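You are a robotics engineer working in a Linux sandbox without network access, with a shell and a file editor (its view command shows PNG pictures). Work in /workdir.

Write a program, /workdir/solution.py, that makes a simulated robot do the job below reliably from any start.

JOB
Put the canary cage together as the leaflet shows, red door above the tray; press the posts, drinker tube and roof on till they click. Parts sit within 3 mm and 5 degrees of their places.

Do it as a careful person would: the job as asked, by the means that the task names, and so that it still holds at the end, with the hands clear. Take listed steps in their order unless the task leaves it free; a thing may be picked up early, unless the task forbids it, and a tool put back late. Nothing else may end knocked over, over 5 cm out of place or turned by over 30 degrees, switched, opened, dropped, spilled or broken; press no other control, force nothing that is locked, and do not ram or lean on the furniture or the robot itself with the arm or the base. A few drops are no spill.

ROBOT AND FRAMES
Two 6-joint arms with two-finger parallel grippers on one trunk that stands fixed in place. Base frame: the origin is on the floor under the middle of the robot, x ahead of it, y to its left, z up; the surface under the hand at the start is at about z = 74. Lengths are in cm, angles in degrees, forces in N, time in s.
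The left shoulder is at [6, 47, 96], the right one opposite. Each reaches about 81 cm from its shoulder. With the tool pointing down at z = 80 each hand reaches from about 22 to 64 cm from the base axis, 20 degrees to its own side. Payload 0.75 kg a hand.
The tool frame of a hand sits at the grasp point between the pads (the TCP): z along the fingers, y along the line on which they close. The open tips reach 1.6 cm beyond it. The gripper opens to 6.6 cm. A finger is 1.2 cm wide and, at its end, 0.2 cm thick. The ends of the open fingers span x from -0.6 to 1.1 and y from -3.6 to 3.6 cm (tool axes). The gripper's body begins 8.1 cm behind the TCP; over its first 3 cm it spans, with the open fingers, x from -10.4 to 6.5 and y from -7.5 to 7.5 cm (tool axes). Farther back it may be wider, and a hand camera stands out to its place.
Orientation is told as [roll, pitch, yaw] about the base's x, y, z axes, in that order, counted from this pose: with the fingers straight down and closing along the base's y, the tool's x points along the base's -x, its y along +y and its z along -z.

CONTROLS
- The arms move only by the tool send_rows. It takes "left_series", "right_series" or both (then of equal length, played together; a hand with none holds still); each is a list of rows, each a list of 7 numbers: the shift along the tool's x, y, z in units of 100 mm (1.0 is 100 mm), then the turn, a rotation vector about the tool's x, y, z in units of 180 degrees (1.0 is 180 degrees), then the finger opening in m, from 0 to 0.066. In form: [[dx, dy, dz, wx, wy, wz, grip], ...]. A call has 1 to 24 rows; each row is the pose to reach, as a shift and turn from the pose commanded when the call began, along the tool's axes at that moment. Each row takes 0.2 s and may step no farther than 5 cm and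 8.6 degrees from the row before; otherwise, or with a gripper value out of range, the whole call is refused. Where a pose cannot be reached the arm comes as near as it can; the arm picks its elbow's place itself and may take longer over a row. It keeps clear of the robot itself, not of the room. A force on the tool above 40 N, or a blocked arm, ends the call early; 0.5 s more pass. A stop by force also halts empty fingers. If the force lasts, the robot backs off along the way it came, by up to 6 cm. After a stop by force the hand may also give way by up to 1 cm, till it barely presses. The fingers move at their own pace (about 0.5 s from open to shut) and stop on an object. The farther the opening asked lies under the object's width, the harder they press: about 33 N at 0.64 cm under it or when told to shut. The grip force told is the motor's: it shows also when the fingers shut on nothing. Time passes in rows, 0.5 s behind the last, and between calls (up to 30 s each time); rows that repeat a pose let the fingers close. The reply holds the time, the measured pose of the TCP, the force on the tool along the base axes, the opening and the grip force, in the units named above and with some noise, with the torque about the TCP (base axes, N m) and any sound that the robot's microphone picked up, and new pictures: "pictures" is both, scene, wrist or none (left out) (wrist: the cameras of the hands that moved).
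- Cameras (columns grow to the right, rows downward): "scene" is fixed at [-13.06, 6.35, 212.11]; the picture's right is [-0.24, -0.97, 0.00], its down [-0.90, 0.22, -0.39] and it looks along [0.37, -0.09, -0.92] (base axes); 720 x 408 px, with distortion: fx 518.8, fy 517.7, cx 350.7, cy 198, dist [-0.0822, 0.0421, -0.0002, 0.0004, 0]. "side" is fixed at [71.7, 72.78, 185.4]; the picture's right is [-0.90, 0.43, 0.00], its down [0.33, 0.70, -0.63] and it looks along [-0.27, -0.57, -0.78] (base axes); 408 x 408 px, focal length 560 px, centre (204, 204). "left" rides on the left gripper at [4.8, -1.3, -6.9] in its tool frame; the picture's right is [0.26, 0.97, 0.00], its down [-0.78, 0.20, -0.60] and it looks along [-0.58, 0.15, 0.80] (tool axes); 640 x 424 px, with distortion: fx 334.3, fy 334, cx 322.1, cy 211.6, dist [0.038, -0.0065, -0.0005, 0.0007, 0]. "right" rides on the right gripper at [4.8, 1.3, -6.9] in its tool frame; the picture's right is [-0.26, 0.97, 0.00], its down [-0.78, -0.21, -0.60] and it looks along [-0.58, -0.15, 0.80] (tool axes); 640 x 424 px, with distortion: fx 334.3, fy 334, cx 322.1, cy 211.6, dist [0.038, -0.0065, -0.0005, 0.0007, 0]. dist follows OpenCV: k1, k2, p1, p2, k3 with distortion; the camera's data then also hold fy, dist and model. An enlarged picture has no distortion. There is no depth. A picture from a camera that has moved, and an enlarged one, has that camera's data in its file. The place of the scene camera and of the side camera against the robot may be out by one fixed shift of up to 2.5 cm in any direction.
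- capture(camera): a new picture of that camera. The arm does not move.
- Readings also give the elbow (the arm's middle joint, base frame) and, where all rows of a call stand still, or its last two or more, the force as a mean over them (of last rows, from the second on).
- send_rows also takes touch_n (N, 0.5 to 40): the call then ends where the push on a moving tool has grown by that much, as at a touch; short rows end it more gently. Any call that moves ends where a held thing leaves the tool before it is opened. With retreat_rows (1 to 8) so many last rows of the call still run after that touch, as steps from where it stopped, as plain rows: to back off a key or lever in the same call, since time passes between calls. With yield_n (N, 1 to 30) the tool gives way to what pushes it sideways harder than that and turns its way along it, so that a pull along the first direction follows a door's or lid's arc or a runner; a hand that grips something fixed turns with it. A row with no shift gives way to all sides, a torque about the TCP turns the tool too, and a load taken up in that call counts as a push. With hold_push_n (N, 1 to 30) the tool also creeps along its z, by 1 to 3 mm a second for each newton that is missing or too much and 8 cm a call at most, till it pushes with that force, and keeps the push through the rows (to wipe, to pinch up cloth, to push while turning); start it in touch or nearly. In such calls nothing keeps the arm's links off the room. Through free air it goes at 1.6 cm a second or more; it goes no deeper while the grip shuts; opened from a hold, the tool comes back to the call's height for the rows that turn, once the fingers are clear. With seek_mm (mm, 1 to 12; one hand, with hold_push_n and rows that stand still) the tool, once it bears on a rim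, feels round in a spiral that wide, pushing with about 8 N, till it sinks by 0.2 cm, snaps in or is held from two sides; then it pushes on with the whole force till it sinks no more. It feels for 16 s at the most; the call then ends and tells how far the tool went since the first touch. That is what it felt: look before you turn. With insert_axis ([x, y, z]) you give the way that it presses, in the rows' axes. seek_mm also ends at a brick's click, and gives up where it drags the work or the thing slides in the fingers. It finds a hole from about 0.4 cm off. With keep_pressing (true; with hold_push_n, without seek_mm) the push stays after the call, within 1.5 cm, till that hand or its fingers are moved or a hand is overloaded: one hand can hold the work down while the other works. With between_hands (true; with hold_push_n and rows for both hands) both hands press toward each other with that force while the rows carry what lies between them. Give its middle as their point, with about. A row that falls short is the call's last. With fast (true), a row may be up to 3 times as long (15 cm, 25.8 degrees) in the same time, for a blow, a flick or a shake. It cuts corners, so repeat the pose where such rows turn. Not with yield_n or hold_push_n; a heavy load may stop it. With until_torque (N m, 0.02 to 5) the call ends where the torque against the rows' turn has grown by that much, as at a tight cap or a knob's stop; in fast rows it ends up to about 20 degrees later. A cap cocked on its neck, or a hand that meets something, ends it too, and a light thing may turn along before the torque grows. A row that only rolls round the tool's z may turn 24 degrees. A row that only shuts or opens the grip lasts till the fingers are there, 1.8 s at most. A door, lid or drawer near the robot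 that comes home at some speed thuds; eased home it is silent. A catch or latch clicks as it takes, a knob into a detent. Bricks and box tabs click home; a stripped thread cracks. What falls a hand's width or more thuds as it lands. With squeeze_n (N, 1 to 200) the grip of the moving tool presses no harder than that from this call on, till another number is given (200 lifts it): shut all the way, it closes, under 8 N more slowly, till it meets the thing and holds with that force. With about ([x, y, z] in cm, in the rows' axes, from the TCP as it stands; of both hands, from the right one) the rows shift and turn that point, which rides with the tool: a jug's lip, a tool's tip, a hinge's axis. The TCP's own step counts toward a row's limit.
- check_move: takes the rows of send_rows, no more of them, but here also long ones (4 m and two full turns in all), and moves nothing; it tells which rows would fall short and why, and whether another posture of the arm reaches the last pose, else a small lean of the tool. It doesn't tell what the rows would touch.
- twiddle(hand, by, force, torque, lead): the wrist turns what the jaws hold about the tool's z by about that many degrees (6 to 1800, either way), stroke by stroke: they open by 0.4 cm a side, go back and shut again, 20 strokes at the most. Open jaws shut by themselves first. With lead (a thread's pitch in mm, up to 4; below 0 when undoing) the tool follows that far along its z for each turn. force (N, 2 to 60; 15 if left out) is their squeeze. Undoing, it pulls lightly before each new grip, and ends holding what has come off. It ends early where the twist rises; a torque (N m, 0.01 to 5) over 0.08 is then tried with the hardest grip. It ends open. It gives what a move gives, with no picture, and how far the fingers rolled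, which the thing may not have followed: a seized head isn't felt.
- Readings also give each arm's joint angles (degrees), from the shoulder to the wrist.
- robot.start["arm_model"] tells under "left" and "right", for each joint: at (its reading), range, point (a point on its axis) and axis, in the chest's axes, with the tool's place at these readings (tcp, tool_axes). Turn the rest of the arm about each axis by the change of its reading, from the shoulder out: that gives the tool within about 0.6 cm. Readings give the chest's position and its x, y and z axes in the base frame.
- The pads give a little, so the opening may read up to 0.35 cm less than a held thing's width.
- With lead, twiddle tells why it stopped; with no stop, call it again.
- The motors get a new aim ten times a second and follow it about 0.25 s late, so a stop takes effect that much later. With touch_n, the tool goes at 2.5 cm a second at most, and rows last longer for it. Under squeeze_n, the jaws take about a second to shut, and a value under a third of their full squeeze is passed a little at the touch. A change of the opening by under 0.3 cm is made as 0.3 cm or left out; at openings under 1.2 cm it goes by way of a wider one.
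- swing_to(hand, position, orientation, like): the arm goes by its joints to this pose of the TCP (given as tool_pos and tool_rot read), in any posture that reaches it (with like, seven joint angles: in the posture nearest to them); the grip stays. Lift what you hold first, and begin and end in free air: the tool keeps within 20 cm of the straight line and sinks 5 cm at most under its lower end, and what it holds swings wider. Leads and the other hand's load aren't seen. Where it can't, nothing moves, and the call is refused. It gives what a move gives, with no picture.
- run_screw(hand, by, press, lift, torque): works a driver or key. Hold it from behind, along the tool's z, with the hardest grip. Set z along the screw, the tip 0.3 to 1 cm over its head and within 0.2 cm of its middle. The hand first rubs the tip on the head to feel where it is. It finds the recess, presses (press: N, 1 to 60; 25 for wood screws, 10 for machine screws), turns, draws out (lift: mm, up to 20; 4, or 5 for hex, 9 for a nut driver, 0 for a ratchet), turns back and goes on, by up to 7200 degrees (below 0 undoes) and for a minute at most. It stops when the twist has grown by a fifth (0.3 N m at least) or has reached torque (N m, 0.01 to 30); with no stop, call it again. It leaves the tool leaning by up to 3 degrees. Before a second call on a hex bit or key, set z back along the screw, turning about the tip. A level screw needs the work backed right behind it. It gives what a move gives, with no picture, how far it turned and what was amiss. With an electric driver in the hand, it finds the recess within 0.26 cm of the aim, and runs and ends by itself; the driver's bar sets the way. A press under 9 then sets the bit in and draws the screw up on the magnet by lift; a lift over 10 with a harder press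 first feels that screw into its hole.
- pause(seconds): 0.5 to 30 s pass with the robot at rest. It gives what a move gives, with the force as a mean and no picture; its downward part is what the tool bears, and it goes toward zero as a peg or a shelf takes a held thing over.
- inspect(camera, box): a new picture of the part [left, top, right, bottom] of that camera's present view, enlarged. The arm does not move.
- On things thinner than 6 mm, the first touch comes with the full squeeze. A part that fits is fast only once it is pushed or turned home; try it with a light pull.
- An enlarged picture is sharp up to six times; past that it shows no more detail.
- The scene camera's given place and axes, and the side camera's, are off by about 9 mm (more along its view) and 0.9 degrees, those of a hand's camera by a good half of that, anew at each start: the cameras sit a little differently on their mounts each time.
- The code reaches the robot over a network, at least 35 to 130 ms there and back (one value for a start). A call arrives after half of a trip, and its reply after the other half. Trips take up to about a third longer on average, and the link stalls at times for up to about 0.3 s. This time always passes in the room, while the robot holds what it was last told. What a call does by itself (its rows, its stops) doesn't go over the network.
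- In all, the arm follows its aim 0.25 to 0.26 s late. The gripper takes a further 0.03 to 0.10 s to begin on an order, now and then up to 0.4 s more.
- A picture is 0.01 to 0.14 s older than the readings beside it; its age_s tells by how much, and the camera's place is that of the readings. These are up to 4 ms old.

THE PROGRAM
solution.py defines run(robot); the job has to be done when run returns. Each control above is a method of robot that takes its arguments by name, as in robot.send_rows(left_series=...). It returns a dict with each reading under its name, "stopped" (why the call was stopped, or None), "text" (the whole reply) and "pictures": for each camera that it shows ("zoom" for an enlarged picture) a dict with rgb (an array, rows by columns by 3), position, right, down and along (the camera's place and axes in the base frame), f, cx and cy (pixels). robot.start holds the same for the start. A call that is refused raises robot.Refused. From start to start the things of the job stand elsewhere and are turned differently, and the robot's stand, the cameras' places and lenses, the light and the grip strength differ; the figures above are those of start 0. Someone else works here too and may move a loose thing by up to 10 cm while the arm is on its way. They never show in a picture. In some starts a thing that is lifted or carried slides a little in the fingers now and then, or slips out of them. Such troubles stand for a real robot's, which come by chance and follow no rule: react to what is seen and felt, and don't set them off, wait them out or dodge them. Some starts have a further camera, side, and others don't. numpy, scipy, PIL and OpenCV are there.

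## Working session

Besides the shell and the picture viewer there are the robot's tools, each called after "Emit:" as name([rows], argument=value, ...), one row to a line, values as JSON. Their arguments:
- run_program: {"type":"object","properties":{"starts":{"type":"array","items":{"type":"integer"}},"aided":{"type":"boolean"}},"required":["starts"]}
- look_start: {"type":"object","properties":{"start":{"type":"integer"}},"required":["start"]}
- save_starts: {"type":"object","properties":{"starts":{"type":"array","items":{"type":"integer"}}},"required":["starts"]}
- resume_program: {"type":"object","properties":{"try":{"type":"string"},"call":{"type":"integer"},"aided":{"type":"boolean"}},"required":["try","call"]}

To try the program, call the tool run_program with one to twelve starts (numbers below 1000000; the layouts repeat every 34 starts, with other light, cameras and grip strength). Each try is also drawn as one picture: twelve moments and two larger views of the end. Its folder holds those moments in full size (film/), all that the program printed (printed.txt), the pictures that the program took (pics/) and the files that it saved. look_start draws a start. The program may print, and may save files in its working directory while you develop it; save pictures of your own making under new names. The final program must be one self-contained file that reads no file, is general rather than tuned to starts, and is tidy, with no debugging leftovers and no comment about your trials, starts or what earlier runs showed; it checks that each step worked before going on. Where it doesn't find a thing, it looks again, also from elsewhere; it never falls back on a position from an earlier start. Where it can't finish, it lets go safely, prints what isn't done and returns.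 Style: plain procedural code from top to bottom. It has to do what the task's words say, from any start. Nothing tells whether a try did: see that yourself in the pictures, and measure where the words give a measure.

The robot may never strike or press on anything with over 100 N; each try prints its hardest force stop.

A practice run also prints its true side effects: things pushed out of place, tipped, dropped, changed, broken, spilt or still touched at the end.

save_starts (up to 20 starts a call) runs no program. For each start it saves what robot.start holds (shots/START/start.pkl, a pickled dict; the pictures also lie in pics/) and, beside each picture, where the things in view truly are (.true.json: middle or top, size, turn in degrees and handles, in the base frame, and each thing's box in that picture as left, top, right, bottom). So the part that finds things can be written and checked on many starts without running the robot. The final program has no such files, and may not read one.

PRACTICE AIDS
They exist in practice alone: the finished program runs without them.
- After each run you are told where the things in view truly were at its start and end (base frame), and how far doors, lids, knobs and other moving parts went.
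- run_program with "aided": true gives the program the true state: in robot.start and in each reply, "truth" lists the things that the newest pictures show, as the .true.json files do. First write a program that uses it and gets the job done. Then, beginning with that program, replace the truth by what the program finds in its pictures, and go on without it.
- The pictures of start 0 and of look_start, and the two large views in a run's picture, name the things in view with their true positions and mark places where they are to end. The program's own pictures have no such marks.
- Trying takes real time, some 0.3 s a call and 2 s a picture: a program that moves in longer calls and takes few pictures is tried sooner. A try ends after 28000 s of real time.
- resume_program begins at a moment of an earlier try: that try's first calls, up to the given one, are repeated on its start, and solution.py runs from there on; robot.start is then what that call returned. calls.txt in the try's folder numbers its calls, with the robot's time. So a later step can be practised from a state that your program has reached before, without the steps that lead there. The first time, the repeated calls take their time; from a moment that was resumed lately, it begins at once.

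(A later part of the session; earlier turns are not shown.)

```bash
cd /workdir/dev; cat src/i_plan.py
```

```text
# ---------------------------------------------------------------- where the parts go, and how they can be held

CLIP_SEAT, DOOR_SEAT = shift(0, 6, 4.6) @ turn("z", 180), shift(0, -6, 4.6)
SEATS = {"grille": [shift(z=2.6)], "tray": [shift(0, -2.4, 0.34)], "clip panel": [CLIP_SEAT], "door panel": [DOOR_SEAT],
         "post": [shift(x, y, 4.6) for x in (-10, 10) for y in (-6, 6)],
         "end panel": [shift(10 * s, 0, 4.6) @ turn("z", 90 * s) for s in (-1, 1)],
         "perch": [shift(x, 0, 11.6) for x in (-4.5, 4.5)], "cuttlebone": [CLIP_SEAT @ shift(0, 0.8, 8.2)],
         "foot": [DOOR_SEAT @ shift(7.17, -1.85, 2.1)], "tube": [shift(z=3.4)],
         "feeder": [shift(11.45 * s, 0, 5.9) @ turn("z", 90 * s) for s in (-1, 1)], "roof": [shift(z=18.7)]}
HOMES = {"cuttlebone": ("perch rack", shift(0, -10, 4.1) @ turn("z", 90)),
         **{name: ("panel rack", pose) for name, pose in RACKED["panel rack"].items()}}

# The ways by which a part may come to its seat, as poses against the seat; it is let go at the last.
PANEL_WAY = [[shift(z=16.2), shift(z=8), shift()]]
LEANING = shift(z=-3.5) @ turn("x", -8) @ shift(z=3.5)
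CORNERED = [shift(8.9 - inset, 5.1 - inset, z) @ turn("y", 5) @ turn("x", -8.5) @ shift(-8.9, -5.1)
            for inset, z in ((0.8, 3.4), (0.52, 2.7), (-0.6, 0.05))]
WAYS = {"base": [[shift(z=2.5), shift()]], "post": [[shift(z=3.2), shift()]], "roof": [[shift(z=3), shift()]],
        "grille": [[turn("z", flip) @ step @ turn("z", flip) for step in (*CORNERED, shift())] for flip in (0, 180)],
        "tray": [[shift(0, -14, 2), shift(0, -13.2, 0.1), shift(y=-8.2)]],
        "clip panel": PANEL_WAY, "door panel": PANEL_WAY, "end panel": PANEL_WAY,
        "perch": [[shift(z=9.5) @ turn("z", a), shift(z=3.5) @ turn("z", a), shift(z=2.5), shift(z=0.4)]
                  for a in (-32, 32)],
        "cuttlebone": [[shift(0, 2.5, 10.5) @ LEANING, shift(0, 1, 3.5) @ LEANING, shift(z=3) @ LEANING,
                        shift(z=0.9) @ LEANING]],
        "foot": [[shift(0, -3.5, 1.5), shift(z=1.5), shift()]],
        "feeder": [[shift(0, -2.3, 1.7), shift(z=1.7), shift()]],
        "tube": [[shift(0, -0.8, 3), shift(z=1.5), shift()]]}
TIGHT = 0.12


def twins_of(kind):
    """The turns that leave a part as it is."""
    if kind == "perch":
        return [turn("z", flip) @ turn("y", roll) for flip in (0, 180) for roll in range(-45, 46, 15)]
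    step = {"post": 90, "tube": 15, "grille": 180, "roof": 180, "end panel": 180, "cuttlebone": 180}.get(kind, 360)
    return [turn("z", angle) for angle in range(0, 360, step)]


def pinches(point, yaw, width, most, cost=0.0, pose=np.eye(4), backs=(0.3, 0.9)):
    """Grasps on a point that close along the y axis turned by yaw, from above or tilted by up to most degrees."""
    return [(pose @ shift(*point) @ turn("z", yaw) @ DOWN @ turn("y", tilt) @ turn("z", flip) @ shift(-0.15, 0, -back),
             width, cost + 0.5 * back + 0.004 * abs(tilt))
            for tilt in range(-most, most + 1, 15) for flip in (0, 180) for back in backs]


def all_pinches(kind):
    """The grasps worth trying on a part, in groups."""
    if kind == "base":
        yield from (pinches((x, 6.3 * s, 4.2), 0, 2.2, 30, 0.2 * abs(x), backs=(0.7,))
                    for s in (-1, 1) for x in (-5, 0, 5))
        yield from (pinches((10.2 * s, 0, 4.2), 90, 2.4, 30, 1.5, backs=(0.7,)) for s in (-1, 1))
    elif kind == "tray":
        yield pinches((0, -6.45, 1), 90, 2.4, 75)
        yield from (pinches((8.15 * s, y, 0.8), 90, 0.3, 60, 1 - 0.2 * y, backs=(1.1,))
                    for s in (-1, 1) for y in (-1.5, 0.5))
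        yield from (pinches((0, -5.1, 1.3), 0, 0.6, 45, 1, shift(x)) for x in (2.8, -2.8))
    elif kind == "post":
        yield from (pinches((0, 0, z), yaw, 2.5 if yaw % 90 else 1.8, 105, 0.05 * z + 3 * bool(yaw % 90), backs=(0.2,))
                    for z in (4, 7, 10, 12.6) for yaw in (0, 45, 90, 135))
        yield from (pinches((0, y, 0), 90, 1.8, 15, 4, turn("z", yaw) @ turn("x", 90), (1.1,))
                    for y in (4, 8) for yaw in range(0, 360, 90))
    elif "panel" in kind:
        half = 5.5 if kind == "end panel" else 9.5
        knobs = {"clip panel": [(0, 5.7, 4)], "door panel": [(-4.5, 6.9, 1.9), (4.5, 6.9, 1.9)]}.get(kind, [])
        jambs = {"end panel": [(-3.7, 7.1, 3.6), (3.7, 7.1, 3.6)], "door panel": [(8.84, 6.35, 1.32)]}.get(kind, [])
        yield from (pinches((x, 0, 13.3), 0, 0.4, 75, 0.35 * abs(x) + 0.3, backs=(-0.6, 0.3))
                    for x in np.linspace(2 - half, half - 2, 5))
        yield from (pinches((-z * s, 0, half - 0.4), 0, 0.4, 60, 8, turn("y", 90 * s), (0.3,))
                    for s in (-1, 1) for z in (4, 8, 11.5))
        yield from (pinches((x, -z, 1), 90, width, 45, 8, turn("x", -90), (1.05,)) for x, z, width in knobs)
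        yield from (pinches((x, 0, 0), 90, width, 0, 10, shift(z=z) @ turn("x", side), (1.57,))
                    for x, z, width in jambs for side in (-90, 90))
    elif kind == "perch":
        yield from (pinches((0, y, 0), 90, 1.2, 60, 0.3 * abs(y), turn("y", roll))
                    for y in (-2, 0, 2) for roll in range(-30, 31, 15))
        yield from (pinches((0, y, 0), 90, 1.2, 0, 4 + 0.3 * abs(y), backs=(1.2,)) for y in (-2, 0, 2))
    elif kind == "cuttlebone":
        yield from (pinches((0, 0, z), yaw, width, 105, 0.2 * z)
                    for z in (0.5, 1.8) for yaw, width in ((90, 3.1), (0, 1)))
        yield from (pinches((0, 0, 0), 90, 3.1, 0, 4, shift(z=-1.2) @ turn("x", side), (1.27,)) for side in (-90, 90))
    elif kind == "foot":
        yield from (pinches((0, 0, 2), yaw, 3, 90, abs(yaw - 90) / 30, backs=(0.5, 1.05)) for yaw in range(0, 180, 10))
        yield pinches((0, 1.15, 2.9), 0, 5.3, 90, 5, backs=(1.1, 1.5))
    elif kind == "feeder":
        yield from (pinches((0, -0.4, z), 90, 4.4, 90, 0.1 * z) for z in (2, 3))
        yield pinches((0, -1.87, 3.3), 0, 0.25, 60, 1)
        yield from (pinches((2.07 * s, -0.4, 3.3), 90, 0.25, 45, 1.5) for s in (-1, 1))
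        yield pinches((0, -0.4, 1.3), 0, 3.2, 105, 5, backs=(0.6,))
    elif kind == "tube":
        yield from (pinches((0, 0, 3.6), yaw, 2.78, 120, backs=(0.5, 1.0)) for yaw in range(0, 180, 15))
    elif kind == "grille":
        yield pinches((0, 0, 1.4), 90, 0.56, 75)
    else:
        yield pinches((0, 0, 6.25), 0, 1.26, 75)


def hand_gap(pose, width, points):
    """The least gap (cm, up to 1) between points and a hand at a pose; the body is given a wider berth."""
    shape = hand_shape(round(width, 1))
    local = points_near(shape, pose, points, 1.5)
    return min(1.0, (outside(shape, local).min(1) - BERTH).min()) if len(local) else 1.0


@lru_cache(maxsize=None)
def grasps_of(kind):
    """The holds on a part: each is a cost, the tool's pose in the part's frame and the width between the pads."""
    return [(cost, pose, width) for group in all_pinches(kind) for pose, width, cost in group
            if min(hand_gap(pose, width + more, SHAPES[kind]["fine"]) for more in (0.3, 1.2)) > 0]


def close_room(hand, spot, name, planned=False):
    """What is in the way of an arm that moves a part, with closely set points near spot. The other arm makes room."""
    without = family_of(name)
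    clouds = [apply(pose_of(other), thing["shape"]["fine"]) for other, thing in things.items()
              if thing["shape"] and other not in without and norm(pose_of(other)[:3, 3] - spot) < 45]
    if holder_of(name) == OTHER[hand] and not planned:
        clouds.append(apply(pose_of(OTHER[hand]), hand_shape(round(arms[OTHER[hand]]["width"], 1))["fine"]))
    fine = np.vstack([*clouds, state.clutter])
    return {**room_for(hand, without, alone=True), "fine": np.asfortranarray(fine[norm(fine - spot, axis=1) < 34]),
            "known": {}, "load": SHAPES[kind_of(name)]["corners"], "tight": -0.1 if holder_of(name) == hand else TIGHT}


def way_cost(hand, poses, width, room):
    """What it costs in closeness to things that the arm stands at these poses of its tool; infinite where it can't."""
    least = 1.0
    for pose in poses:
        key = round(width, 1), np.round(pose * 50).astype(int).tobytes()
        if key not in room["known"]:
            tips = apply(pose, hand_shape(round(width, 1))["corners"][:16])
            free = min(floor_gap(tips), hand_gap(pose, width, room["fine"]))
            q = joints_for(hand, pose) if free > room["tight"] else None
            room["known"][key] = -1 if q is None else min(free, clearance(hand, q, room, width, fingers=False) - 0.7)
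        least = min(least, room["known"][key])
        if least <= room["tight"]:
            return np.inf
    return 4 * max(0.6 - least, 0)


def way_strain(hand, poses):
    """The worst strain along poses of the tool (the last axis but two runs along the way)."""
    q = solve_joints(hand, poses)
    jump = np.abs(np.diff(q, axis=-2)).max((-1, -2))
    return np.where(jump < 70, strain(hand, q).max(-1), np.inf)


def way_off(hand, tool, width, room):
    """The best place for an open hand to come from to a grasp, or go to after it, with its cost."""
    offs = [tool @ shift(z=-4.5), shift(z=3.5) @ tool @ shift(z=-1.5), shift(z=5) @ tool]
    costs = []
    for off in offs:
        costs.append(0.7 * len(costs) + way_cost(hand, [blend(tool, off, 0.5), off], width, room)
                     + 0.3 * way_strain(hand, np.array([tool, off])))
        if costs[-1] < 1:
            break
    return min(costs), offs[int(np.argmin(costs))]


def lift_of(name, pose):
    """Where a part goes first when it is taken up: straight up, and out from under the deck."""
    kind = kind_of(name)
    under = DECK_EDGE + 1.5 - apply(pose, SHAPES[kind]["corners"])[:, 0].min()
    if ("panel" in kind or kind == "post") and pose[2, 2] > 0.9:
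        return pose @ shift(z=3.2)
    return shift(max(under, 0), 0, 2 if under > 0 else 3.5 if kind == "cuttlebone" else 2.5) @ pose


def stop_cost(hand, name, pose, grasp, width, room):
    """What it costs to take a part up, or put it down, at a pose."""
    cost = way_cost(hand, [pose @ grasp], width + 1.2, room)
    cost += cost < np.inf and way_cost(hand, [lift_of(name, pose) @ grasp], width, room)
    return cost + (cost < np.inf and way_off(hand, pose @ grasp, width + 1.2, room)[0])


def route_cost(hand, route, grasp, width, room):
    if floor_gap(apply(route[0], room["load"])) < 0.5:
        return np.inf
    cost = way_cost(hand, [route[-1] @ grasp], width + 0.7, room)
    cost += cost < np.inf and way_cost(hand, route[:-1] @ grasp, width, room)
    return cost + (cost < np.inf and way_off(hand, route[-1] @ grasp, width + 0.7, room)[0])


def holds_on(hand, name):
    """The grasps that a hand has or can get on a part where it is, each as (cost, pose in the part's frame, width)."""
    parent, pose = things[name]["parent"], pose_of(name)
    if parent in HANDS:
        return [(0.0, inv(things[name]["pose"]), arms[hand]["span"])] if parent == hand else []
    costs, poses, widths = (np.array(column) for column in zip(*grasps_of(kind_of(name))))
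    costs = costs + way_strain(hand, np.stack([pose @ poses, lift_of(name, pose) @ poses], 1))
    room = close_room(hand, pose[:3, 3], name)
    holds = [(costs[k] + stop_cost(hand, name, pose, poses[k], widths[k], room), poses[k], widths[k])
             for k in np.nonzero(costs < np.inf)[0]]
    return sorted([hold for hold in holds if hold[0] < np.inf], key=lambda hold: hold[0])


def routes_to(kind, seat, ways=None):
    """For each way to a seat and each twin of the part, the part's poses along it."""
    return np.array([[seat @ step @ twin for step in way] for way in ways or WAYS[kind] for twin in twins_of(kind)])


def seatings(hand, name, routes, holds, count=1):
    """The best pairs of a hold and a route (in the room's frame), each as (cost, hold, number of the route).

    Routes that leave the part upright are liked better."""
    if not holds:
        return []
    grasps = np.array([hold[1] for hold in holds])
    table = way_strain(hand, routes[:, None] @ grasps[:, None]) + [hold[0] for hold in holds]
    table += 4 * (routes[:, -1:, 2, 2] < 0.98)
    room, found = close_room(hand, routes[0, -1, :3, 3], name, True), {}
    for r, k in zip(*np.unravel_index(np.argsort(table, axis=None), table.shape)):
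        bound = sorted(option[0] for option in found.values())[count - 1] if len(found) >= count else np.inf
        if table[r, k] >= bound:
            break
        cost = table[r, k] + route_cost(hand, routes[r], *holds[k][1:], room)
        if cost < found.get(k, [np.inf])[0]:
            found[k] = cost, holds[k], r
    return sorted(found.values(), key=lambda option: option[0])[:count]


def bare_spots(name):
    """Points on the table that are clear of all things but this one, and of the room that has to stay free.

    On a crowded side of the table, a narrower margin has to do."""
    spots, size = PLAN[55:140:5, 55:350:5].reshape(-1, 3), radius_of(SHAPES[kind_of(name)])
    spots = spots[state.table[tuple(cells_of(spots).T)] > 0.7 * size + 2]
    near, free = (tree.query(spots)[0] - size
                  for tree in (room_for(None, family_of(name), alone=True)["tree"], cKDTree(state.keep_free)))
    bare = (near > 2) & (free > 6)
    for side in (spots[:, 1] > 0, spots[:, 1] < 0):
        if (bare & side).sum() < 8:
            bare |= side & (near > 1) & (free > 3.5)
    return spots[bare]


def nearest(spots, x, y):
    return spots[np.argsort(norm(spots[:, :2] - (x, y), axis=1))]


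def stops_for(name, aloft):
    """Poses in which a part can wait for a new grasp: on the table, or in the air between the hands."""
    kind, now = kind_of(name), pose_of(name)
    if aloft:
        spots = [(x, y, z) for x in (28, 38) for y in (-10, 0, 10) for z in (102, 108)]
        leans = ("x", -30), ("x", 0), ("x", 30), ("y", -45), ("y", 45), ("x", 90), ("y", 90)
        poses = [turn(*lean) @ shift(*-middle_of(SHAPES[kind])) for lean in leans]
    else:
        spots = bare_spots(name)
        spots = spots[spots[:, 0] > DECK_EDGE + 13] if kind == "cuttlebone" else spots
        spots = [*some_of(nearest(spots, 35, 0), 40), *nearest(spots, 35, 45)[:10:2], *nearest(spots, 35, -45)[:10:2]]
        if kind == "feeder" and set(state.seated) == {"grille", "tray"}:
            spots += list(apply(pose_of("grille"), [(x, 0, 0.3) for x in (-4.5, 4.5)]))
        rests = rests_of(kind) if kind == "cuttlebone" else rests_of(kind)[:1]
        poses = [max([rest @ twin for rest in rests for twin in twins_of(kind)],
                     key=lambda pose: pose[2, :3] @ now[2, :3])]
    return np.array([shift(*spot) @ turn("z", yaw) @ pose for spot in spots for yaw in range(0, 360, 20)
                     for pose in poses]).reshape(-1, 4, 4)


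def hands_apart(old, new):
    """For two lists of holds on one part: the gaps (cm, up to 1) between the two hands, both a little open."""
    clouds = [apply(pose, hand_shape(round(width + 1.2, 1))["fine"]) for _, pose, width in new]
    return np.array([[hand_gap(pose, width + 0.8, cloud) for cloud in clouds] for _, pose, width in old])


def pass_cost(stop, giver, old, taker, new, name, rooms):
    """What it costs to pass a part from one grasp to another at a stop."""
    cost, spot = 0.0, stop[:3, 3].round(-1)
    for hand, (_, grasp, width), (_, facing, span) in ((giver, old, new), (taker, new, old)):
        if (hand, *spot) not in rooms:
            rooms[(hand, *spot)] = close_room(hand, spot, name, True)
        room = rooms[(hand, *spot)]
        if stop[2, 3] < TABLE + 10:
            cost += stop_cost(hand, name, stop, grasp, width, room)
        else:
            q, load = solve_joints(hand, stop @ grasp), apply(inv(grasp), SHAPES[kind_of(name)]["cloud"])
            bodies = arm_bodies(OTHER[hand], solve_joints(OTHER[hand], stop @ facing), span + 0.8)
            limbs = np.vstack([apply(pose, shape["cloud"]) for shape, pose in bodies[1:]])
            if not clearance(hand, q, {**room, "points": np.vstack([room["points"], limbs])}, width, load) > 2.5:
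                return np.inf
            room = {**room, "known": {}, "fine": np.vstack([room["fine"], apply(bodies[0][1], bodies[0][0]["fine"])])}
            cost += way_off(hand, stop @ grasp, width + 1.0, room)[0]
        if cost == np.inf:
            break
    return cost


def some_of(items, count):
    """The first third of so many items, and the rest spread over what remains."""
    rest = range(count // 3, len(items))
    return list(items[:count // 3]) + [items[k] for k in rest[::len(rest) // (count - count // 3) + 1]]


def plan_relay(name, holds, routes, aloft, choice=None):
    """The best stop between a hold that a hand can get and one that suits the routes, or else any of a choice."""
    stops, rooms, options = stops_for(name, aloft), {}, []
    if not len(stops) or not any(holds.values()):
        return {"cost": np.inf}

    def usable(some):
        hands = [apply(stops[0] @ pose, hand_shape(round(width + 1.2, 1))["corners"]) for _, pose, width in some]
        return [hold for hold, corners in zip(some, hands) if corners[:, 2].min() > TABLE + TIGHT]

    def table(hand, some):
        tools = stops[:, None] @ np.array([hold[1] for hold in some])
        after = tools @ shift(z=-4.5) if aloft else shift(z=3) @ tools
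        upward = np.maximum(tools[..., 2, 2] + 0.1, 0)
        return way_strain(hand, np.stack([tools, after], 2)) + 6 * upward + [hold[0] for hold in some]

    every = usable(sorted(choice or grasps_of(kind_of(name)), key=lambda hold: hold[0]))
    olds = {hand: some_of(usable(holds[hand]), 75) for hand in HANDS}
    news = {hand: some_of(every if routes is None
                          else [(cost, *hold[1:]) for cost, hold, _ in seatings(hand, name, routes, every, 90)], 75)
            for hand in HANDS}
    tables = [{hand: table(hand, some[hand]) for hand in HANDS if some[hand]} for some in (olds, news)]
    far = norm(stops[:, :3, 3] - pose_of(name)[:3, 3], axis=1)[:, None] / 40
    for giver, taker in itertools.product(*tables):
        a, b = tables[0][giver], tables[1][taker]
        if aloft and giver != taker:
            apart = hands_apart(olds[giver], news[taker])
            i, j = np.nonzero(apart > 0.5)
            total = a[:, i] + b[:, j] + far + 4 * (1 - apart[i, j])
            options += [(total[s, k], s, giver, i[k], taker, j[k]) for s in range(len(stops))
                        for k in np.argsort(total[s])[:2]]
        elif not aloft:
            options += [(a[s, i] + b[s, j] + far[s, 0], s, giver, i, taker, j)
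                        for s in range(len(stops)) for i in np.argsort(a[s])[:2] for j in np.argsort(b[s])[:2]]
    best = {"cost": np.inf}
    for cost, s, giver, i, taker, j in sorted(options)[:1500]:
        if cost + 2.3 >= best["cost"]:
            break
        cost += 2 + pass_cost(stops[s], giver, olds[giver][i], taker, news[taker][j], name, rooms)
        if cost < best["cost"]:
            best = {"cost": cost, "hand": giver, "hold": olds[giver][i], "stop": stops[s], "new hold": news[taker][j]}
    return best


def plan_return(name, holds, routes):
    """Plans to lend a part to the hand that can't seat it, so that the other can take it back with a better grasp."""
    for hand in HANDS:
        wanted = [option[1] for option in seatings(hand, name, routes, grasps_of(kind_of(name)), 90)]
        if wanted and holds[hand]:
            lent = some_of(grasps_of(kind_of(name)), 150)
            lent = [hold for hold, apart in zip(lent, hands_apart(lent, wanted)) if (apart > 0.8).sum() > 2]
            plan = plan_relay(name, {hand: holds[hand], OTHER[hand]: []}, None, True, lent)
            return {**plan, "cost": plan["cost"] + 15}
    return {"cost": np.inf}


def plan_for(name, routes, direct):
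    """How a part gets along one of the routes: at once, or, if that costs too much, after a stop for a new grasp."""
    holds = {hand: holds_on(hand, name) for hand in HANDS}
    plans = [{"cost": cost, "hand": hand, "hold": hold, "route": r} for hand in HANDS if routes is not None
             for cost, hold, r in seatings(hand, name, routes, holds[hand])] + [{"cost": np.inf}]
    slender = kind_of(name) in ("post", "perch") or "panel" in name or name == "cuttlebone" and routes is not None
    if not slender and all(plan["cost"] > direct for plan in plans):
        plans.append(plan_relay(name, holds, routes, False))
    if name != "base" and routes is not None and all(plan["cost"] > direct for plan in plans):
        plans.append(plan_relay(name, holds, routes, True))
    if slender and routes is not None and all(plan["cost"] == np.inf for plan in plans):
        plans.append(plan_return(name, holds, routes))
    return min(plans, key=lambda plan: plan["cost"])
```

```bash
cd /workdir/dev; cat src/h_survey.py; cat stub.py; cat dv.py; cat drops.json
```

```text
# ---------------------------------------------------------------- finding things on the table

CELL, UNSEEN, BLURS = 0.4, -0.25, (1.3, 0.8, 0.5, 0.3)
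PLAN = np.stack(np.meshgrid(np.arange(0, 104, CELL), np.arange(-88, 80, CELL), TABLE, indexing="ij"), -1)[:, :, 0]
MAIN = {"base": GREEN, "roof": GREEN, "post rack": GREEN, "panel rack": WHITE, "tray": WHITE, "grille": WHITE,
        "feeder": YELLOW, "foot": BLUE, "tube": PALE, "perch rack": PINE, "cuttlebone": WHITE, "post": GREEN,
        "clip panel": WHITE, "door panel": WHITE, "end panel": WHITE, "perch": PINE}
TWO_WAY = ("roof", "post rack", "grille", "cuttlebone", "post", "perch")
LOOK_ALIKES = {"post rack": [shift(y=5), shift(y=-5)], "feeder": [FLIPS["feeder"]],
               "tray": [shift(y=2) @ turn("z", 180)]}


def cells_of(points):
    return np.round((points[:, :2] - PLAN[0, 0, :2]) / CELL).astype(int)


def loose(names):
    return [name for name in names if name in things and things[name]["shape"] and things[name]["parent"] is None]


def lying(kind, *turns):
    """Poses in which a part rests on the table over the origin, one for each turn."""
    corners = SHAPES[kind]["corners"]
    spots = [apply(pose, corners) for pose in turns]
    return [shift(*-(s.min(0) + s.max(0))[:2] / 2, -s[:, 2].min()) @ pose for s, pose in zip(spots, turns)]


@lru_cache(maxsize=None)
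def rests_of(kind):
    """The poses in which a part can lie on the table; it starts in the first."""
    upright, sides = turn("x", 0), [turn("x", 90), turn("x", 180), turn("y", 90), turn("y", -90)]
    turns = {"tube": [sides[0], upright, sides[1]], "cuttlebone": [upright, sides[0]],
             "post": sides[:1], "feeder": [upright, *sides], "end panel": [sides[0], turn("x", -90)],
             "foot": [upright, *(turn("y", 90) @ turn("z", roll) for roll in (-12.5, -167.5))]}
    return lying(kind, *turns.get(kind, sides[:1] if kind.endswith("panel") else [upright]))


@lru_cache(maxsize=None)
def filled(rack, names):
    parts = [moved(post_solids() if rack == "post rack" else SHAPES[kind_of(name)]["solids"], RACKED[rack][name])
             for name in names]
    unseen = [moved(SHAPES[kind_of(name)]["unseen"], RACKED[rack][name]) for name in names]
    return make_shape(SHAPES[rack]["solids"] + sum(parts, []), 0.5, sum(unseen, []))


def left_in(rack):
    return tuple(name for name in RACKED.get(rack, ()) if name not in things or things[name]["parent"] == rack)


def look_of(kind):
    """The shape by which a thing is first found: a rack with its parts in it."""
    return filled(kind, left_in(kind)) if kind in RACKED else SHAPES[kind]


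def table_view(pics, colour, without):
    """One camera's pictures laid on the table: how well each cell suits a thing of a colour, and its surround."""
    eye = pose_of(pics[0]["camera"])
    rays = apply(inv(eye), PLAN)
    bodies = [(shape.get("whole", shape), pose) for shape, pose in bodies_from(eye, without)]
    met = first_hit(bodies, rays[::2, ::2].reshape(-1, 3))[1].reshape(rays[::2, ::2].shape[:2])
    hidden = np.kron((met >= 0) & ((met != WOOD) | (colour == PINE)), np.ones((2, 2), "u1"))
    hidden = cv2.dilate(hidden, np.ones((3, 3)))
    inner, outer = np.full(hidden.shape, UNSEEN, "f4"), np.full(hidden.shape, 0.2, "f4")
    for pic in pics:
        pixels = project(pic, rays)
        shown = (hidden == 0) & (rays[..., 2] > 1) & (pixels > 0).all(2) & (pixels < pic["size"] - 1).all(2)
        if shown.any():
            blur = 0.3 * CELL * pic["f"][0] / np.median(rays[..., 2][shown])
            own, wood = (sample(cv2.GaussianBlur(pic["tints"][c], (0, 0), blur), pixels)[shown] for c in (colour, WOOD))
            inner[shown], outer[shown] = 2 * own - 1, 0.8 * wood + 0.2 - 1.6 * own
    return inner, outer


def outline(shape, middle, pose, colour, spot, half):
    """The cells round middle that the shape's solids of one colour cover as seen from spot, and those next to them."""
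    masks = np.zeros((2, 6 * half + 3, 6 * half + 3), "u1")
    solids, points = shape["whole"]["solids"], apply(pose, shape["whole"]["corners"]) + middle
    flat = spot[:2] + (points[:, :2] - spot[:2]) * (spot[2] - TABLE) / np.maximum(spot[2] - points[:, 2:], 2)
    cells = np.round(((flat - middle[:2]) / CELL + half)[:, ::-1] * 24 + 8).astype("i4")
    first = 0
    for k, part in enumerate(solids):
        own = part["colour"] == (WOOD if colour == PINE else colour) and k < len(shape["solids"])
        corners, first = cells[first:first + len(part["points"])], first + len(part["points"])
        cv2.fillConvexPoly(masks[int(own)], cv2.convexHull(corners), 255, shift=3)
    rest, inside = (cv2.resize(mask, (2 * half + 1,) * 2, interpolation=cv2.INTER_AREA).astype("f4") / 255
                    for mask in masks)
    inside = inside ** 2
    return inside, (cv2.dilate(inside, np.ones((9, 9))) - cv2.dilate(inside, np.ones((3, 3)))) * (1 - 0.7 * rest)


def search(pics, name, near=None, within=0.0):
    """Poses on the table at which a thing might show in one camera's pictures, the best first.

    Near a given point they differ in their turn; else they lie at different places."""
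    kind, spot = kind_of(name), pose_of(pics[0]["camera"])[:3, 3]
    shape, colour = look_of(kind), MAIN[kind]
    views = table_view(pics, colour, family_of(name))
    if kind in ("post rack", "panel rack"):
        views = cv2.dilate(views[0], np.ones((2, 2))), views[1]
    size = int(2 * radius_of(shape) / CELL) | 1
    if near is None:
        zone = (PLAN[..., 0] > 10) & (PLAN[..., 0] < 72)
    else:
        zone = norm(PLAN[..., :2] - near[:2], axis=2) < within
    zone &= cv2.blur((views[0] > 0).astype("f4"), (size, size)) > min(0.03, 35 / size ** 2)
    zone &= cv2.blur((views[1] > 0.6).astype("f4"), (max(size + 12, 55),) * 2) > 0.15
    rests = rests_of(kind) if name in things else rests_of(kind)[:1]
    side, found = 40 if spot[2] > TABLE + 80 else 20, []
    tiles = itertools.product(range(0, PLAN.shape[0], side), range(0, PLAN.shape[1], side))
    for (i, j), (k, rest) in itertools.product(tiles, enumerate(rests)):
        cells = np.argwhere(zone[i:i + side, j:j + side]) + (i, j)
        if not len(cells):
            continue
        (top, left), (bottom, right) = cells.min(0), cells.max(0) + 1
        middle, corners = PLAN[(top + bottom - 1) // 2, (left + right - 1) // 2], apply(rest, shape["corners"])
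        grow = (spot[2] - TABLE) / max(spot[2] - TABLE - corners[:, 2].max(), 8)
        half = int((norm(corners[:, :2], axis=1).max() * grow + norm(middle[:2] - spot[:2]) * (grow - 1)) / CELL) + 6
        maps = [np.pad(view, half)[top:bottom + 2 * half, left:right + 2 * half] for view in views]
        for yaw in range(0, 180 if kind in TWO_WAY else 360, 6 if kind == "panel rack" else 10 if size > 25 else 20):
            pose = turn("z", yaw) @ rest
            kernels = outline(shape, middle, pose, colour, spot, half)
            inside = cv2.matchTemplate(maps[0], kernels[0] / (kernels[0].sum() + 1e-6), cv2.TM_CCORR)
            if inside.max() < (-0.9 if size > 25 else -0.7):
                break
            if inside.max() < -0.4:
                continue
            around = cv2.matchTemplate(maps[1], kernels[1] / (kernels[1].sum() + 1e-6), cv2.TM_CCORR)
            score = np.minimum(inside, around) * 0.6 + (inside + around) * 0.2
            score = np.where(zone[top:bottom, left:right], score, -1)
            a, b = np.unravel_index(score.argmax(), score.shape)
            found.append((score[a, b], k, shift(*PLAN[top + a, left + b]) @ pose))
    best, counts = [], [0] * len(rests)
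    for _, k, pose in sorted(found, key=lambda option: -option[0]):
        if counts[k] < 5 and all(gap(pose, other)[0] > 6 or near is not None and gap(pose, other)[1] > 35
                                 for other in best):
            best.append(pose)
            counts[k] += 1
    return best


def likeliest(pic, name, candidates):
    """Fits each candidate pose in a picture, then the look-alikes of the best.

    Gives the fit with most to show for it, and its share of edges found."""
    eye, shape = pose_of(pic["camera"]), look_of(kind_of(name))
    others, lean = bodies_from(eye, family_of(name)), 4 if name in state.fallen else 1

    def fitted(pose):
        upright = frame(pose[:3, :3].T, middle_of(shape))
        cov = spread((0.5, 0.5, 0.3), (lean, lean, 5 if radius_of(shape) > 5 else 12), upright)
        found, _, share, length = best_fit(pic, shape, inv(eye) @ pose, cov, others)
        return (share - 0.3) * np.sqrt(length), eye @ found, share

    best = max(map(fitted, candidates), key=lambda fit: fit[0])
    alikes = [fitted(best[1] @ way) for way in LOOK_ALIKES.get(kind_of(name), ())]
    return max([best, *alikes], key=lambda fit: fit[0])[1:]


def put_on_table(pic, name, found):
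    """Starts anew with a thing that a picture shows at about this pose, resting on the table."""
    kind, known = kind_of(name), name == "base" and name in things and things[name]["votes"] > SURE / 2
    if known and gap(found, pose_of(name))[1] > 90:
        found = found @ FLIPS[name]
    rest = max(rests_of(kind), key=lambda rest: rest[2, :3] @ found[2, :3])
    pose = shift(*(found @ inv(rest))[:2, 3], TABLE) @ turn("z", yaw_of(found @ inv(rest))) @ rest
    high, lean = (0.7, 5) if name in state.fallen and kind in ("post", "perch") else (0.04, 0.15)
    add_thing(name, look_of(kind), None, pose, spread((4, 4, high), (lean, lean, 15), inv(rest)))
    things[name]["votes"] = SURE * known
    for part in left_in(name):
        forget(part)
    sight(pic, name, 0.2, found)
    things[name]["shape"] = SHAPES[kind]
    for part in left_in(name):
        slack = ((0.3, 0.05, 0.04), (1.5, 0.2, 0.2)) if "panel" in name else ((0.08, 0.08, 0.04), (0.5, 0.5, 1))
        add_thing(part, SHAPES[kind_of(part)], name, RACKED[name][part], spread(*slack))


def spot(pics, name, near=None, within=0.0):
    """Seeks a thing in the pictures that a camera has just taken, and checks the likely places in enlarged ones."""
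    camera, shape, finds = pics[0]["camera"].split()[0], look_of(kind_of(name)), []
    for place in search(pics, name, near, within)[:1 if near is not None else 4]:
        focus = apply(place, middle_of(shape))
        pic = take_picture(camera, focus, radius_of(shape) + 3)
        found, share = likeliest(pic, name, [place] + search([pic], name, focus, 3.0))
        finds.append((share, len(finds), pic, found))
        if share > 0.5:
            break
    log("spot", camera, name, [round(float(f[0]), 2) for f in finds])
    if not finds or max(finds)[0] < 0.42:
        return False
    put_on_table(max(finds)[2], name, max(finds)[3])
    return True


def draw_back():
    for hand in free_hands():
        park(hand, 105)


def overview():
    """Pictures of the whole table from the scene camera, with the free arms drawn back."""
    draw_back()
    return [take_picture("scene"), *(take_picture("scene", (42, y, TABLE), 32) for y in (-35, 20))]


def forget(name):
    if name in things:
        things[name]["shape"] = None


def lose(name):
    """Gives a thing up for lost, somewhere on the table. What falls from a hand may come to lean on something."""
    if name in things:
        if things[name]["parent"] in HANDS:
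            state.fallen.add(name)
        put_thing(name, None, pose_of(name), spread(3, 20))
        forget(name)


def back_in_rack(name):
    """Whether a part that was lost stands in its place in its rack, as after a short fall."""
    for rack in (rack for rack in RACKED if name in RACKED[rack]):
        slack = {"panel rack": ((1.2, 0.05, 0.1), (3, 0.5, 0.3)), "post rack": (0.1, 2),
                 "perch rack": ((0.1, 1.2, 0.1), 1)}[rack]
        add_thing(name, SHAPES[kind_of(name)], rack, RACKED[rack][name], spread(*slack))
        middle = apply(pose_of(name), middle_of(things[name]["shape"]))
        seen = measure([name], rack, [middle], radius_of(things[name]["shape"]) + 2, 0.03, free_hands(), most=3)[name]
        if seen.count(True) > seen.count(False):
            return True
        lose(name)
    return False


def new_tints(pic, name, focus):
    """What a picture adds to the search for a part near focus.

    For each of its colours and some blurs (cm), a map shows the thin lines that no known thing accounts for."""
    back, maps = inv(pose_of(pic["camera"])), {}
    scale = pic["f"][0] / apply(back, focus)[2]
    for colour in np.unique(SHAPES[kind_of(name)]["colour"]):
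        points = np.vstack([apply(back @ pose_of(other), thing["shape"]["point"][thing["shape"]["colour"] == colour])
                            for other, thing in things.items() if thing["shape"] and other != name])
        cols, rows = np.clip(project(pic, points), 0, pic["size"] - 1).astype(int).T
        known = np.zeros(pic["tints"].shape[1:], "u1")
        known[rows, cols] = 1
        tint = pic["tints"][colour] * (1 - 0.6 * cv2.dilate(known, np.ones((int(0.6 * scale) + 2,) * 2)))
        for blur in BLURS:
            lines = np.subtract(*(cv2.GaussianBlur(tint, (0, 0), wide * scale) for wide in (blur, 1.5 + 2 * blur)))
            maps[colour, blur] = np.pad(lines[1:-1, 1:-1], 1)
    return {**pic, "back": back, "maps": maps, "others": bodies_from(inv(back), [name])}


def tumbled(name, views, focus, yaw):
    """The poses that best suit some views, among all in which a panel may lie or lean near focus after a fall."""
    shape, draw = SHAPES[kind_of(name)], state.random.uniform(-1, 1, (6, 90000))
    corners, points = shape["corners"] - middle_of(shape), shape["point"] - middle_of(shape)
    marks = {colour: state.random.permutation(points[shape["colour"] == colour])[:50 if colour == WHITE else 10]
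             for colour in np.unique(shape["colour"])}
    turns = Rotation.from_euler("yxz", np.c_[10 * draw[0], 100 * draw[1], yaw + 40 * draw[2]], degrees=True).as_matrix()
    spots = np.c_[focus[:2] + 14 * draw[3:5].T, TABLE + 1.25 + 1.25 * draw[5] - (turns[:, 2] @ corners.T).min(1)]
    for blur in np.repeat(BLURS, 2):
        score = np.zeros(len(spots))
        for view, colour, first in itertools.product(views, marks, range(0, len(spots), 10000)):
            some = slice(first, first + 10000)
            placed = marks[colour] @ turns[some].transpose(0, 2, 1) + spots[some, None]
            pixels = project(view, placed @ view["back"][:3, :3].T + view["back"][:3, 3])
            score[some] += sample(view["maps"][colour, blur], pixels).sum(1)
        order = np.argsort(-score)
        cells = np.c_[spots, 8 * turns[:, :, 2], 8 * turns[:, :, 0]][order] // 4
        best = order[np.sort(np.unique(cells, axis=0, return_index=True)[1])[:int(150 * blur)]]
        poses = [frame(turns[k], spots[k]) @ shift(*-middle_of(shape)) for k in best]
        steps = blur * state.random.normal(size=(len(best) * 100, 6))
        steps[::100] = 0
        turns = Rotation.from_rotvec(0.09 * steps[:, :3]).as_matrix() @ np.repeat(turns[best], 100, 0)
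< truncated lines 277-319 >
...5, 45)]
    for place in places if before is None else [before] + sorted(places, key=lambda place: norm(place - before)):
        hand = min(HANDS, key=lambda hand: norm(SHOULDER[hand] - place) + 100 * (arms[hand]["holds"] is not None))
        views = viewpoints(hand, np.array(place), 14, room_for(hand), (50, 65))
        path = next(filter(None, (find_path(hand, q, room_for(hand)) for _, q in views[:5])), None)
        if path:
            run_path(hand, path)
            if spot([take_picture(hand)], name, np.array(place), 22):
                return
    raise Trouble(f"the {kind_of(name)} was not found")


def map_table(pics):
    """Notes how far each cell lies inside the table's edge, and what else stands at its back and sides."""
    inner, outer = table_view(pics, BLACK, ())
    top = cv2.morphologyEx((outer > 0.7).astype("u1"), cv2.MORPH_OPEN, np.ones((7, 7)))
    _, labels, sizes, _ = cv2.connectedComponentsWithStats(top)
    cells = np.argwhere((labels > 0) & (sizes[labels, 4] > 0.3 * sizes[1:, 4].max()))
    cells = np.vstack([cells, *(cells_of(apply(pose_of(name), things[name]["shape"]["corners"]))
                                for name in loose(things))])
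    top = cv2.fillConvexPoly(np.zeros_like(top), cv2.convexHull(cells[:, ::-1].astype("i4")), 1)
    state.table = cv2.distanceTransform(top, cv2.DIST_L2, 5) * CELL
    strange = cv2.morphologyEx(((outer < 0.5) & (inner != UNSEEN)).astype("u1"), cv2.MORPH_OPEN, np.ones((11, 11)))
    strange &= (PLAN[..., 0] > 58) | (np.abs(PLAN[..., 1]) > 70) & (PLAN[..., 0] > 20)
    rim = (strange > cv2.erode(strange, np.ones((9, 9)))) & (PLAN[..., 0] < 85)
    state.clutter = np.vstack([PLAN[::4, ::4][rim[::4, ::4]] + (0, 0, z) for z in range(1, 28, 2)])


def survey():
    pics = overview()
    names = ["base", "roof", "post rack", "tray", "panel rack", "grille", "feeder 1", "feeder 2", "foot", "perch rack",
             "tube", "cuttlebone"]
    missing = [name for name in names if not spot(pics, name)]
    map_table(pics)
    return missing


def calibrate(hand):
    """Looks at the base from several postures, which tells how the arm's joints and its camera are off."""
    focus, slot = apply(pose_of("base"), (0, 0, 3)), arms[hand]["offset slot"]
    views = [q for _, q in viewpoints(hand, focus, 12, room_for(hand), (35, 55, 75), 20)]
    good = 0
    while views and good < 3:
        left = [np.trace(cov_after(hand, ["base"], focus, 12, q)[slot, slot]) * (1 + 0.05 * effort(joints_now(hand), q))
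                for q in views]
        path = find_path(hand, views.pop(int(np.argmin(left))), room_for(hand))
        if path:
            run_path(hand, path)
            good += bool(sight(take_picture(hand, focus, 13), "base"))
    if not good:
        raise Trouble(f"the {hand} hand's camera does not find the base")
import sys
sys.path.insert(0, '/workdir/dev')
from dv import *
def run(robot):
    dev_run(robot, 99)
"""dev helpers on top of the source parts"""
import sys,glob,pickle,json,time,os
sys.path.insert(0,'/workdir/dev')
import numpy as np
DEV=dict(n=0,truth=None,show=True,shots=[])
def log(*a): print(('%6.1f'%DEV.get('t',0)),*a)
def show(pic,name,shape,pose,others,share):
    if not DEV['show']: return
    DEV['n']+=1;os.makedirs('ov',exist_ok=True)
    im=overlay(pic,[(shape,pose)],others);cv2.putText(im,'%s %.2f t%.0f'%(name,share,DEV.get('t',0)),(3,im.shape[0]-6),0,.5,(0,0,255),1)
    cv2.imwrite('ov/%03d.jpg'%DEV['n'],im)
for _f in sorted(glob.glob('/workdir/dev/src/[a-z]_*.py')):
    exec(compile(open(_f).read(),_f,'exec'),globals())
np.set_printoptions(precision=2,suppress=True,linewidth=170)
_note=note
def note(reply):
    DEV['t']=reply.get('t',DEV.get('t',0))
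    if reply.get('truth'): DEV['truth']=reply['truth']
    DEV['reply']=reply
    return _note(reply)
def overlay(pic,bodies,others=(),sc=1.0,crop=None,gain=1):
    im=np.clip(pic['rgb'][:,:,::-1]*gain,0,255).astype('u1').copy()
    if sc!=1: im=cv2.resize(im,None,fx=sc,fy=sc,interpolation=cv2.INTER_CUBIC)
    for k,(shape,pose) in enumerate(bodies):
        m=edge_marks(pic,shape,pose,list(others)+[b for j,b in enumerate(bodies) if j!=k],most=1500)
        if not len(m['own']): continue
        px=(project(pic,apply(pose,m['point']))+.5)*sc
        for (u,v),s,c in zip(px,m['same'],m['own']):
            cv2.circle(im,(int(u),int(v)),0 if sc<1.5 else 1,(255,0,255) if s.all() else (0,255,255) if c not in(YELLOW,WHITE,WOOD) else (255,0,0),-1)
    if crop is not None: im=im[int(crop[1]*sc):int(crop[3]*sc),int(crop[0]*sc):int(crop[2]*sc)]
    return im
def sheet(ims,cols,name='/workdir/dev/o.png',labels=None):
    H=max(i.shape[0] for i in ims);W=max(i.shape[1] for i in ims)
    ims=[cv2.copyMakeBorder(i,0,H-i.shape[0],0,W-i.shape[1],0) for i in ims]
    for k,i in enumerate(ims): cv2.putText(i,str(labels[k] if labels else k),(3,14),0,0.5,(0,0,255),1)
    while len(ims)%cols: ims.append(np.zeros_like(ims[0]))
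    cv2.imwrite(name,np.vstack([np.hstack(ims[r:r+cols]) for r in range(0,len(ims),cols)]))
def truth_pose(t,z=None):
    return shift(t['centre'][0],t['centre'][1],t['foot_top_z'][0] if z is None else z)@turn('z',t['yaw'])
def record(camera,focus,radius,tag):
    "a picture kept with the camera's believed pose"
    pic=take_picture(camera,focus,radius);shot=next(iter(DEV['reply']['pictures'].values()))
    DEV['shots'].append(dict(tag=tag,shot=shot,eye=pose_of(camera+' camera'),truth=DEV['truth'],tools={h:pose_of(h) for h in HANDS},widths={h:arms[h]['width'] for h in HANDS}))
    return pic
def fit_dims(build,dims,free,views,pose,spans=(6,4,3,3),cov=None,sig=0.3,eye=(0.06,0.15)):
    """views: [pic, pose of the thing's parent in the camera, extra dims]; fits dims and one pose, and a small error for each view"""
    dims=dict(dims);d0=dict(dims);prior=pose.copy();cov=spread(.5,3) if cov is None else cov;n=len(free)
    loc=[np.eye(4) for v in views]
    for span in spans:
        cache={}
        def get(extra):
            k=tuple(sorted(extra.items()))
            if k not in cache:
                sh=build({**dims,**extra});D=[]
                for f in free:
                    a=build({**dims,**extra,f:dims[f]+0.002})
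                    key=lambda s:np.c_[s['point'],s['na']*3,s['nb']*3]
                    key2=lambda s:np.c_[s['point'],s['nb']*3,s['na']*3]
                    tr=cKDTree(np.vstack([key(a),key2(a)]));dd,ii=tr.query(key(sh));ii%=len(a['point'])
                    d=(a['point'][ii]-sh['point']);d-=sh['along']*np.sum(d*sh['along'],1)[:,None];d[norm(d,axis=1)>0.02]=0
                    D.append(d/0.002)
                cache[k]=sh,D
            return cache[k]
        N=n+6+6*len(views);rows=[];shares=[]
        for i,(pic,par,ex) in enumerate(views):
            sh,D=get(ex);P=par@pose@loc[i]
            m=edge_marks(pic,sh,P,ex.get('others',()) if 0 else pic.get('others',()),most=1000)
            if len(m['own'])<10: shares.append(0);continue
            px,J=slopes(pic,P,m);where,suit=edge_finds(pic,m,px,span)
            A=np.zeros((len(J),N));A[:,n:n+6]=J;A[:,n+6+6*i:n+12+6*i]=J
            for k,d in enumerate(D): A[:,k]=np.sum(J[:,:3]*d[m['index']],1)
            rows.append((A,where,suit,mark_weights(pic,P,m)*8));shares.append((suit*np.exp(-.5*(where/1.5)**2)).max(1).mean())
        A,where,suit,w=(np.concatenate(r) for r in zip(*rows))
        from scipy.linalg import block_diag
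        W=block_diag(np.eye(n)/sig**2,inv(cov),*[inv(spread(*eye))]*len(views))
        off=np.r_[[dims[k]-d0[k] for k in free],untwist(inv(prior)@pose),np.concatenate([untwist(l) for l in loc])];x=np.zeros(N)
        for width in np.geomspace(span/2,max(1,span/4),6):
            miss=where-(A@x)[:,None];vote=suit*np.exp(-.5*(miss/width)**2);vote/=vote.sum(1,keepdims=True)+.15
            H=(A.T*w*vote.sum(1))@A+W;x+=np.linalg.solve(H,A.T@(w*(vote*miss).sum(1))-W@(off+x))
        for k,s in zip(free,x): dims[k]+=s
        pose=pose@twist(x[n:n+6]);loc=[l@twist(x[n+6+6*i:n+12+6*i]) for i,l in enumerate(loc)]
    print(' '.join(f'{k}={dims[k]:.3f}({s:.3f})' for k,s in zip(free,np.sqrt(np.diag(inv(H))))),'shares',np.round(shares,2))
    return dims,pose,[v[1]@pose@l for v,l in zip(views,loc)]
NAMES={'cage base':'base','dirt tray':'tray','floor grille':'grille','seed feeder':'feeder','drinker foot':'foot','corner post':'post'}
def errors(truth,only=None):
    "belief against truth: bbox centres and yaw"
    out=[]
    for t in truth:
        k=NAMES.get(t['name'],t['name']);c=[n for n in things if kind_of(n)==k]
        if only and k not in only: continue
        if not c: out.append(k+' MISSING');continue
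        e={n:apply(pose_of(n),(0,0,2.3) if n=='base' else middle_of(SHAPES[kind_of(n)]))-t['centre'] for n in c};n=min(e,key=lambda n:norm(e[n]))
        out.append('%s %.1f,%.1f,%.1f/%.0f'%(n[:4],*e[n],wrap(yaw_of(pose_of(n))-t['yaw'],{'post':90,'grille':180,'cuttlebone':180,'perch':180,'end panel':180}.get(k,360))))
    return ' '.join(out)
def dump(f='state.pkl'):
    th={n:{**t,'shape':bool(t['shape'])} for n,t in things.items()}
    pickle.dump(dict(things=th,arms=arms,state={k:v for k,v in vars(state).items() if k!='robot'},truth=DEV['truth']),open(f,'wb'))
def restore(f,robot=None):
    D=pickle.load(open(f,'rb'));things.clear();arms.clear();arms.update(D['arms']);vars(state).update(D['state']);state.robot=robot;DEV['truth']=D['truth']
    SHAPES['base']=base_shape()
    for a in arms.values(): a.setdefault('trail',[])
    if 'fallen' not in D['state']: state.fallen=set()
    state.barred=getattr(state,'barred',[])
    if 'faint' not in D['state']:
        state.faint,state.rack_home=set(),None
        if hasattr(state,'done'): state.done+=(state.done>10)-(state.done in (2,3))
    for t in D['things'].values(): t['votes']=float(np.ptp(t['votes'])) if np.ndim(t['votes']) else t['votes']
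    if 'seated' not in D['state']:
        state.seated={n:t['pose'] for n,t in D['things'].items() if t['parent']=='base'}
        for n,p in state.seated.items():
            k=kind_of(n)
            if k=='post' or 'panel' in k: state.seated[n]=min([s@w for s in SEATS[k] for w in twins_of(k)],key=lambda q:sum(gap(p,q)));D['things'][n]['shape']=False
    for n,p in state.seated.items():
        if kind_of(n)=='post' or 'panel' in n: SHAPES['base']=combine(SHAPES['base'],SHAPES[kind_of(n)],p)
    things.update({n:{**t,'shape':SHAPES[kind_of(n)] if t['shape'] else None} for n,t in D['things'].items()})
_take_picture=take_picture
def take_picture(camera,focus=None,radius=None):
    pic=_take_picture(camera,focus,radius)
    if DEV['show']:
        os.makedirs('st',exist_ok=True);shot=dict(next(iter(DEV['reply']['pictures'].values())))
        shot['rgb']=cv2.imencode('.jpg',shot['rgb'],[cv2.IMWRITE_JPEG_QUALITY,97,cv2.IMWRITE_JPEG_SAMPLING_FACTOR,cv2.IMWRITE_JPEG_SAMPLING_FACTOR_444])[1]
        state.shot=shot,camera;dump('st/%07.1f.pkl'%DEV['t']);del state.shot
    return pic
def replay(run,t):
    "state and picture nearest to time t"
    F=glob.glob(f'/workdir/runs/{run}*/st/*.pkl');restore(min(F,key=lambda f:abs(float(os.path.basename(f)[:-4])-t)))
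    shot,camera=state.shot;DEV['show']=False
    return {**prepare({**shot,'rgb':cv2.imdecode(shot['rgb'],1)}),'camera':camera+' camera'}
def checkpoint(tag):
    os.makedirs('cp',exist_ok=True);r={'t':DEV['t']};state.key=np.r_[r['t'],np.degrees(0),arms['left']['read'],arms['right']['read']]
    dump('cp/%07.1f_%s.pkl'%(r['t'],tag.replace(' ','')));log('== checkpoint',tag,'cpu %.0f'%time.process_time())
def resume(robot):
    t=robot.start['t'];F=[f for f in glob.glob('/workdir/runs/*/cp/*.pkl') if abs(float(os.path.basename(f).split('_')[0])-t)<1.5]
    def d(f):
        k=pickle.load(open(f,'rb'))['state']['key'];return abs(k[0]-t)+sum(np.abs(k[2+6*i:8+6*i]-solve_joints(h,read_tool(robot.start,h))).max() for i,h in enumerate(HANDS))
    f=min(F,key=d);restore(f,robot);log('resumed',f,d(f));note(robot.start)
def dev_run(robot,until=99):
    import traceback
    sys.stdout=open('out.txt','w',buffering=1)
    if robot.start['t']>0.01: resume(robot)
    else: begin(robot);state.done=0
    try:
        while state.done<min(until,len(STEPS)):
            log('STEP',state.done,STEPS[state.done]);do_step(STEPS[state.done]);state.done+=1;checkpoint('s%d'%state.done)
            if DEV['truth']: log('errors',errors(DEV['truth']))
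    except Exception:
        traceback.print_exc(file=sys.stdout);dump('fail.pkl')
def true_error(name):
    "belief minus truth of a part's middle against the base, in the base's axes"
    tr=DEV['reply'].get('truth') or DEV['truth'] or []
    b=[t for t in tr if t['name']=='cage base'];c=[t for t in tr if NAMES.get(t['name'],t['name']).replace('drinker ','').replace('cage ','')==kind_of(name)]
    if not b or not c: return ''
    B=pose_of('base');mine=centre_of(name)-apply(B,(0,0,2.3));t=min(c,key=lambda t:norm(mine-np.subtract(t['centre'],b[0]['centre'])));e=mine-np.subtract(t['centre'],b[0]['centre'])
    return 'ERR '+str(e@B[:3,:3])+' tilt %d'%t['tilt']
_checkpoint=checkpoint
def checkpoint(tag):
    "a forced slip, for the kinds that drops.json names for this start"
    _checkpoint(tag)
    if 'drops' not in DEV: DEV['drops']=list(json.load(open('/workdir/dev/drops.json')).get(os.getcwd().split('start')[-1],[]))
    if tag.startswith('held ') and kind_of(tag[5:]) in DEV['drops']:
        name=tag[5:];DEV['drops'].remove(kind_of(name));hand=holder_of(name)
        if pose_of(hand)[2,3]>TABLE+22: return
        log('FORCED DROP',name);slide(hand,shift(0.4,0.3,1.5)@pose_of(hand));set_grip(hand,arms[hand]['span']+1,2);set_grip(hand,0,3)
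_checkpoint2=checkpoint
def checkpoint(tag):
    "'~' fakes an unseen slide of every held part; '^kind' sets that part aside once"
    _checkpoint2(tag)
    if not tag.startswith('held '): return
    name=tag[5:]
    if '^'+kind_of(name) in DEV['drops']:
        DEV['drops'].remove('^'+kind_of(name));log('FORCED ASIDE',name);set_aside(name);raise Trouble('forced')
    if '~' in DEV['drops'] and name not in DEV.setdefault('faked',[]):
        DEV['faked'].append(name);r=np.random.default_rng(len(DEV['faked']));up=r.uniform(.5,1.1);T=things[name];R=pose_of(name)[:3,:3]
        T['pose']=turn('y',r.normal()*2)@T['pose']@shift(*R.T@[0,0,up]);log('FAKE SLIDE',name,'%.2f'%up)
_checkpoint3=checkpoint
def checkpoint(tag):
    "'kind@x,y,z' moves the held part by that much and drops it"
    _checkpoint3(tag)
    for d in [d for d in DEV['drops'] if '@' in d and tag.startswith('held '+d.split('@')[0])][:1]:
        DEV['drops'].remove(d);name=tag[5:];hand=holder_of(name);x,y,z=map(float,d.split('@')[1].split(','));log('FORCED DROP',d)
        slide(hand,shift(z=z)@pose_of(hand),0.5);slide(hand,shift(x,y)@pose_of(hand),0.5);set_grip(hand,arms[hand]['span']+2,2);slide(hand,shift(z=4)@pose_of(hand),2);set_grip(hand,0,3)cat: drops.json: No such file or directory
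```

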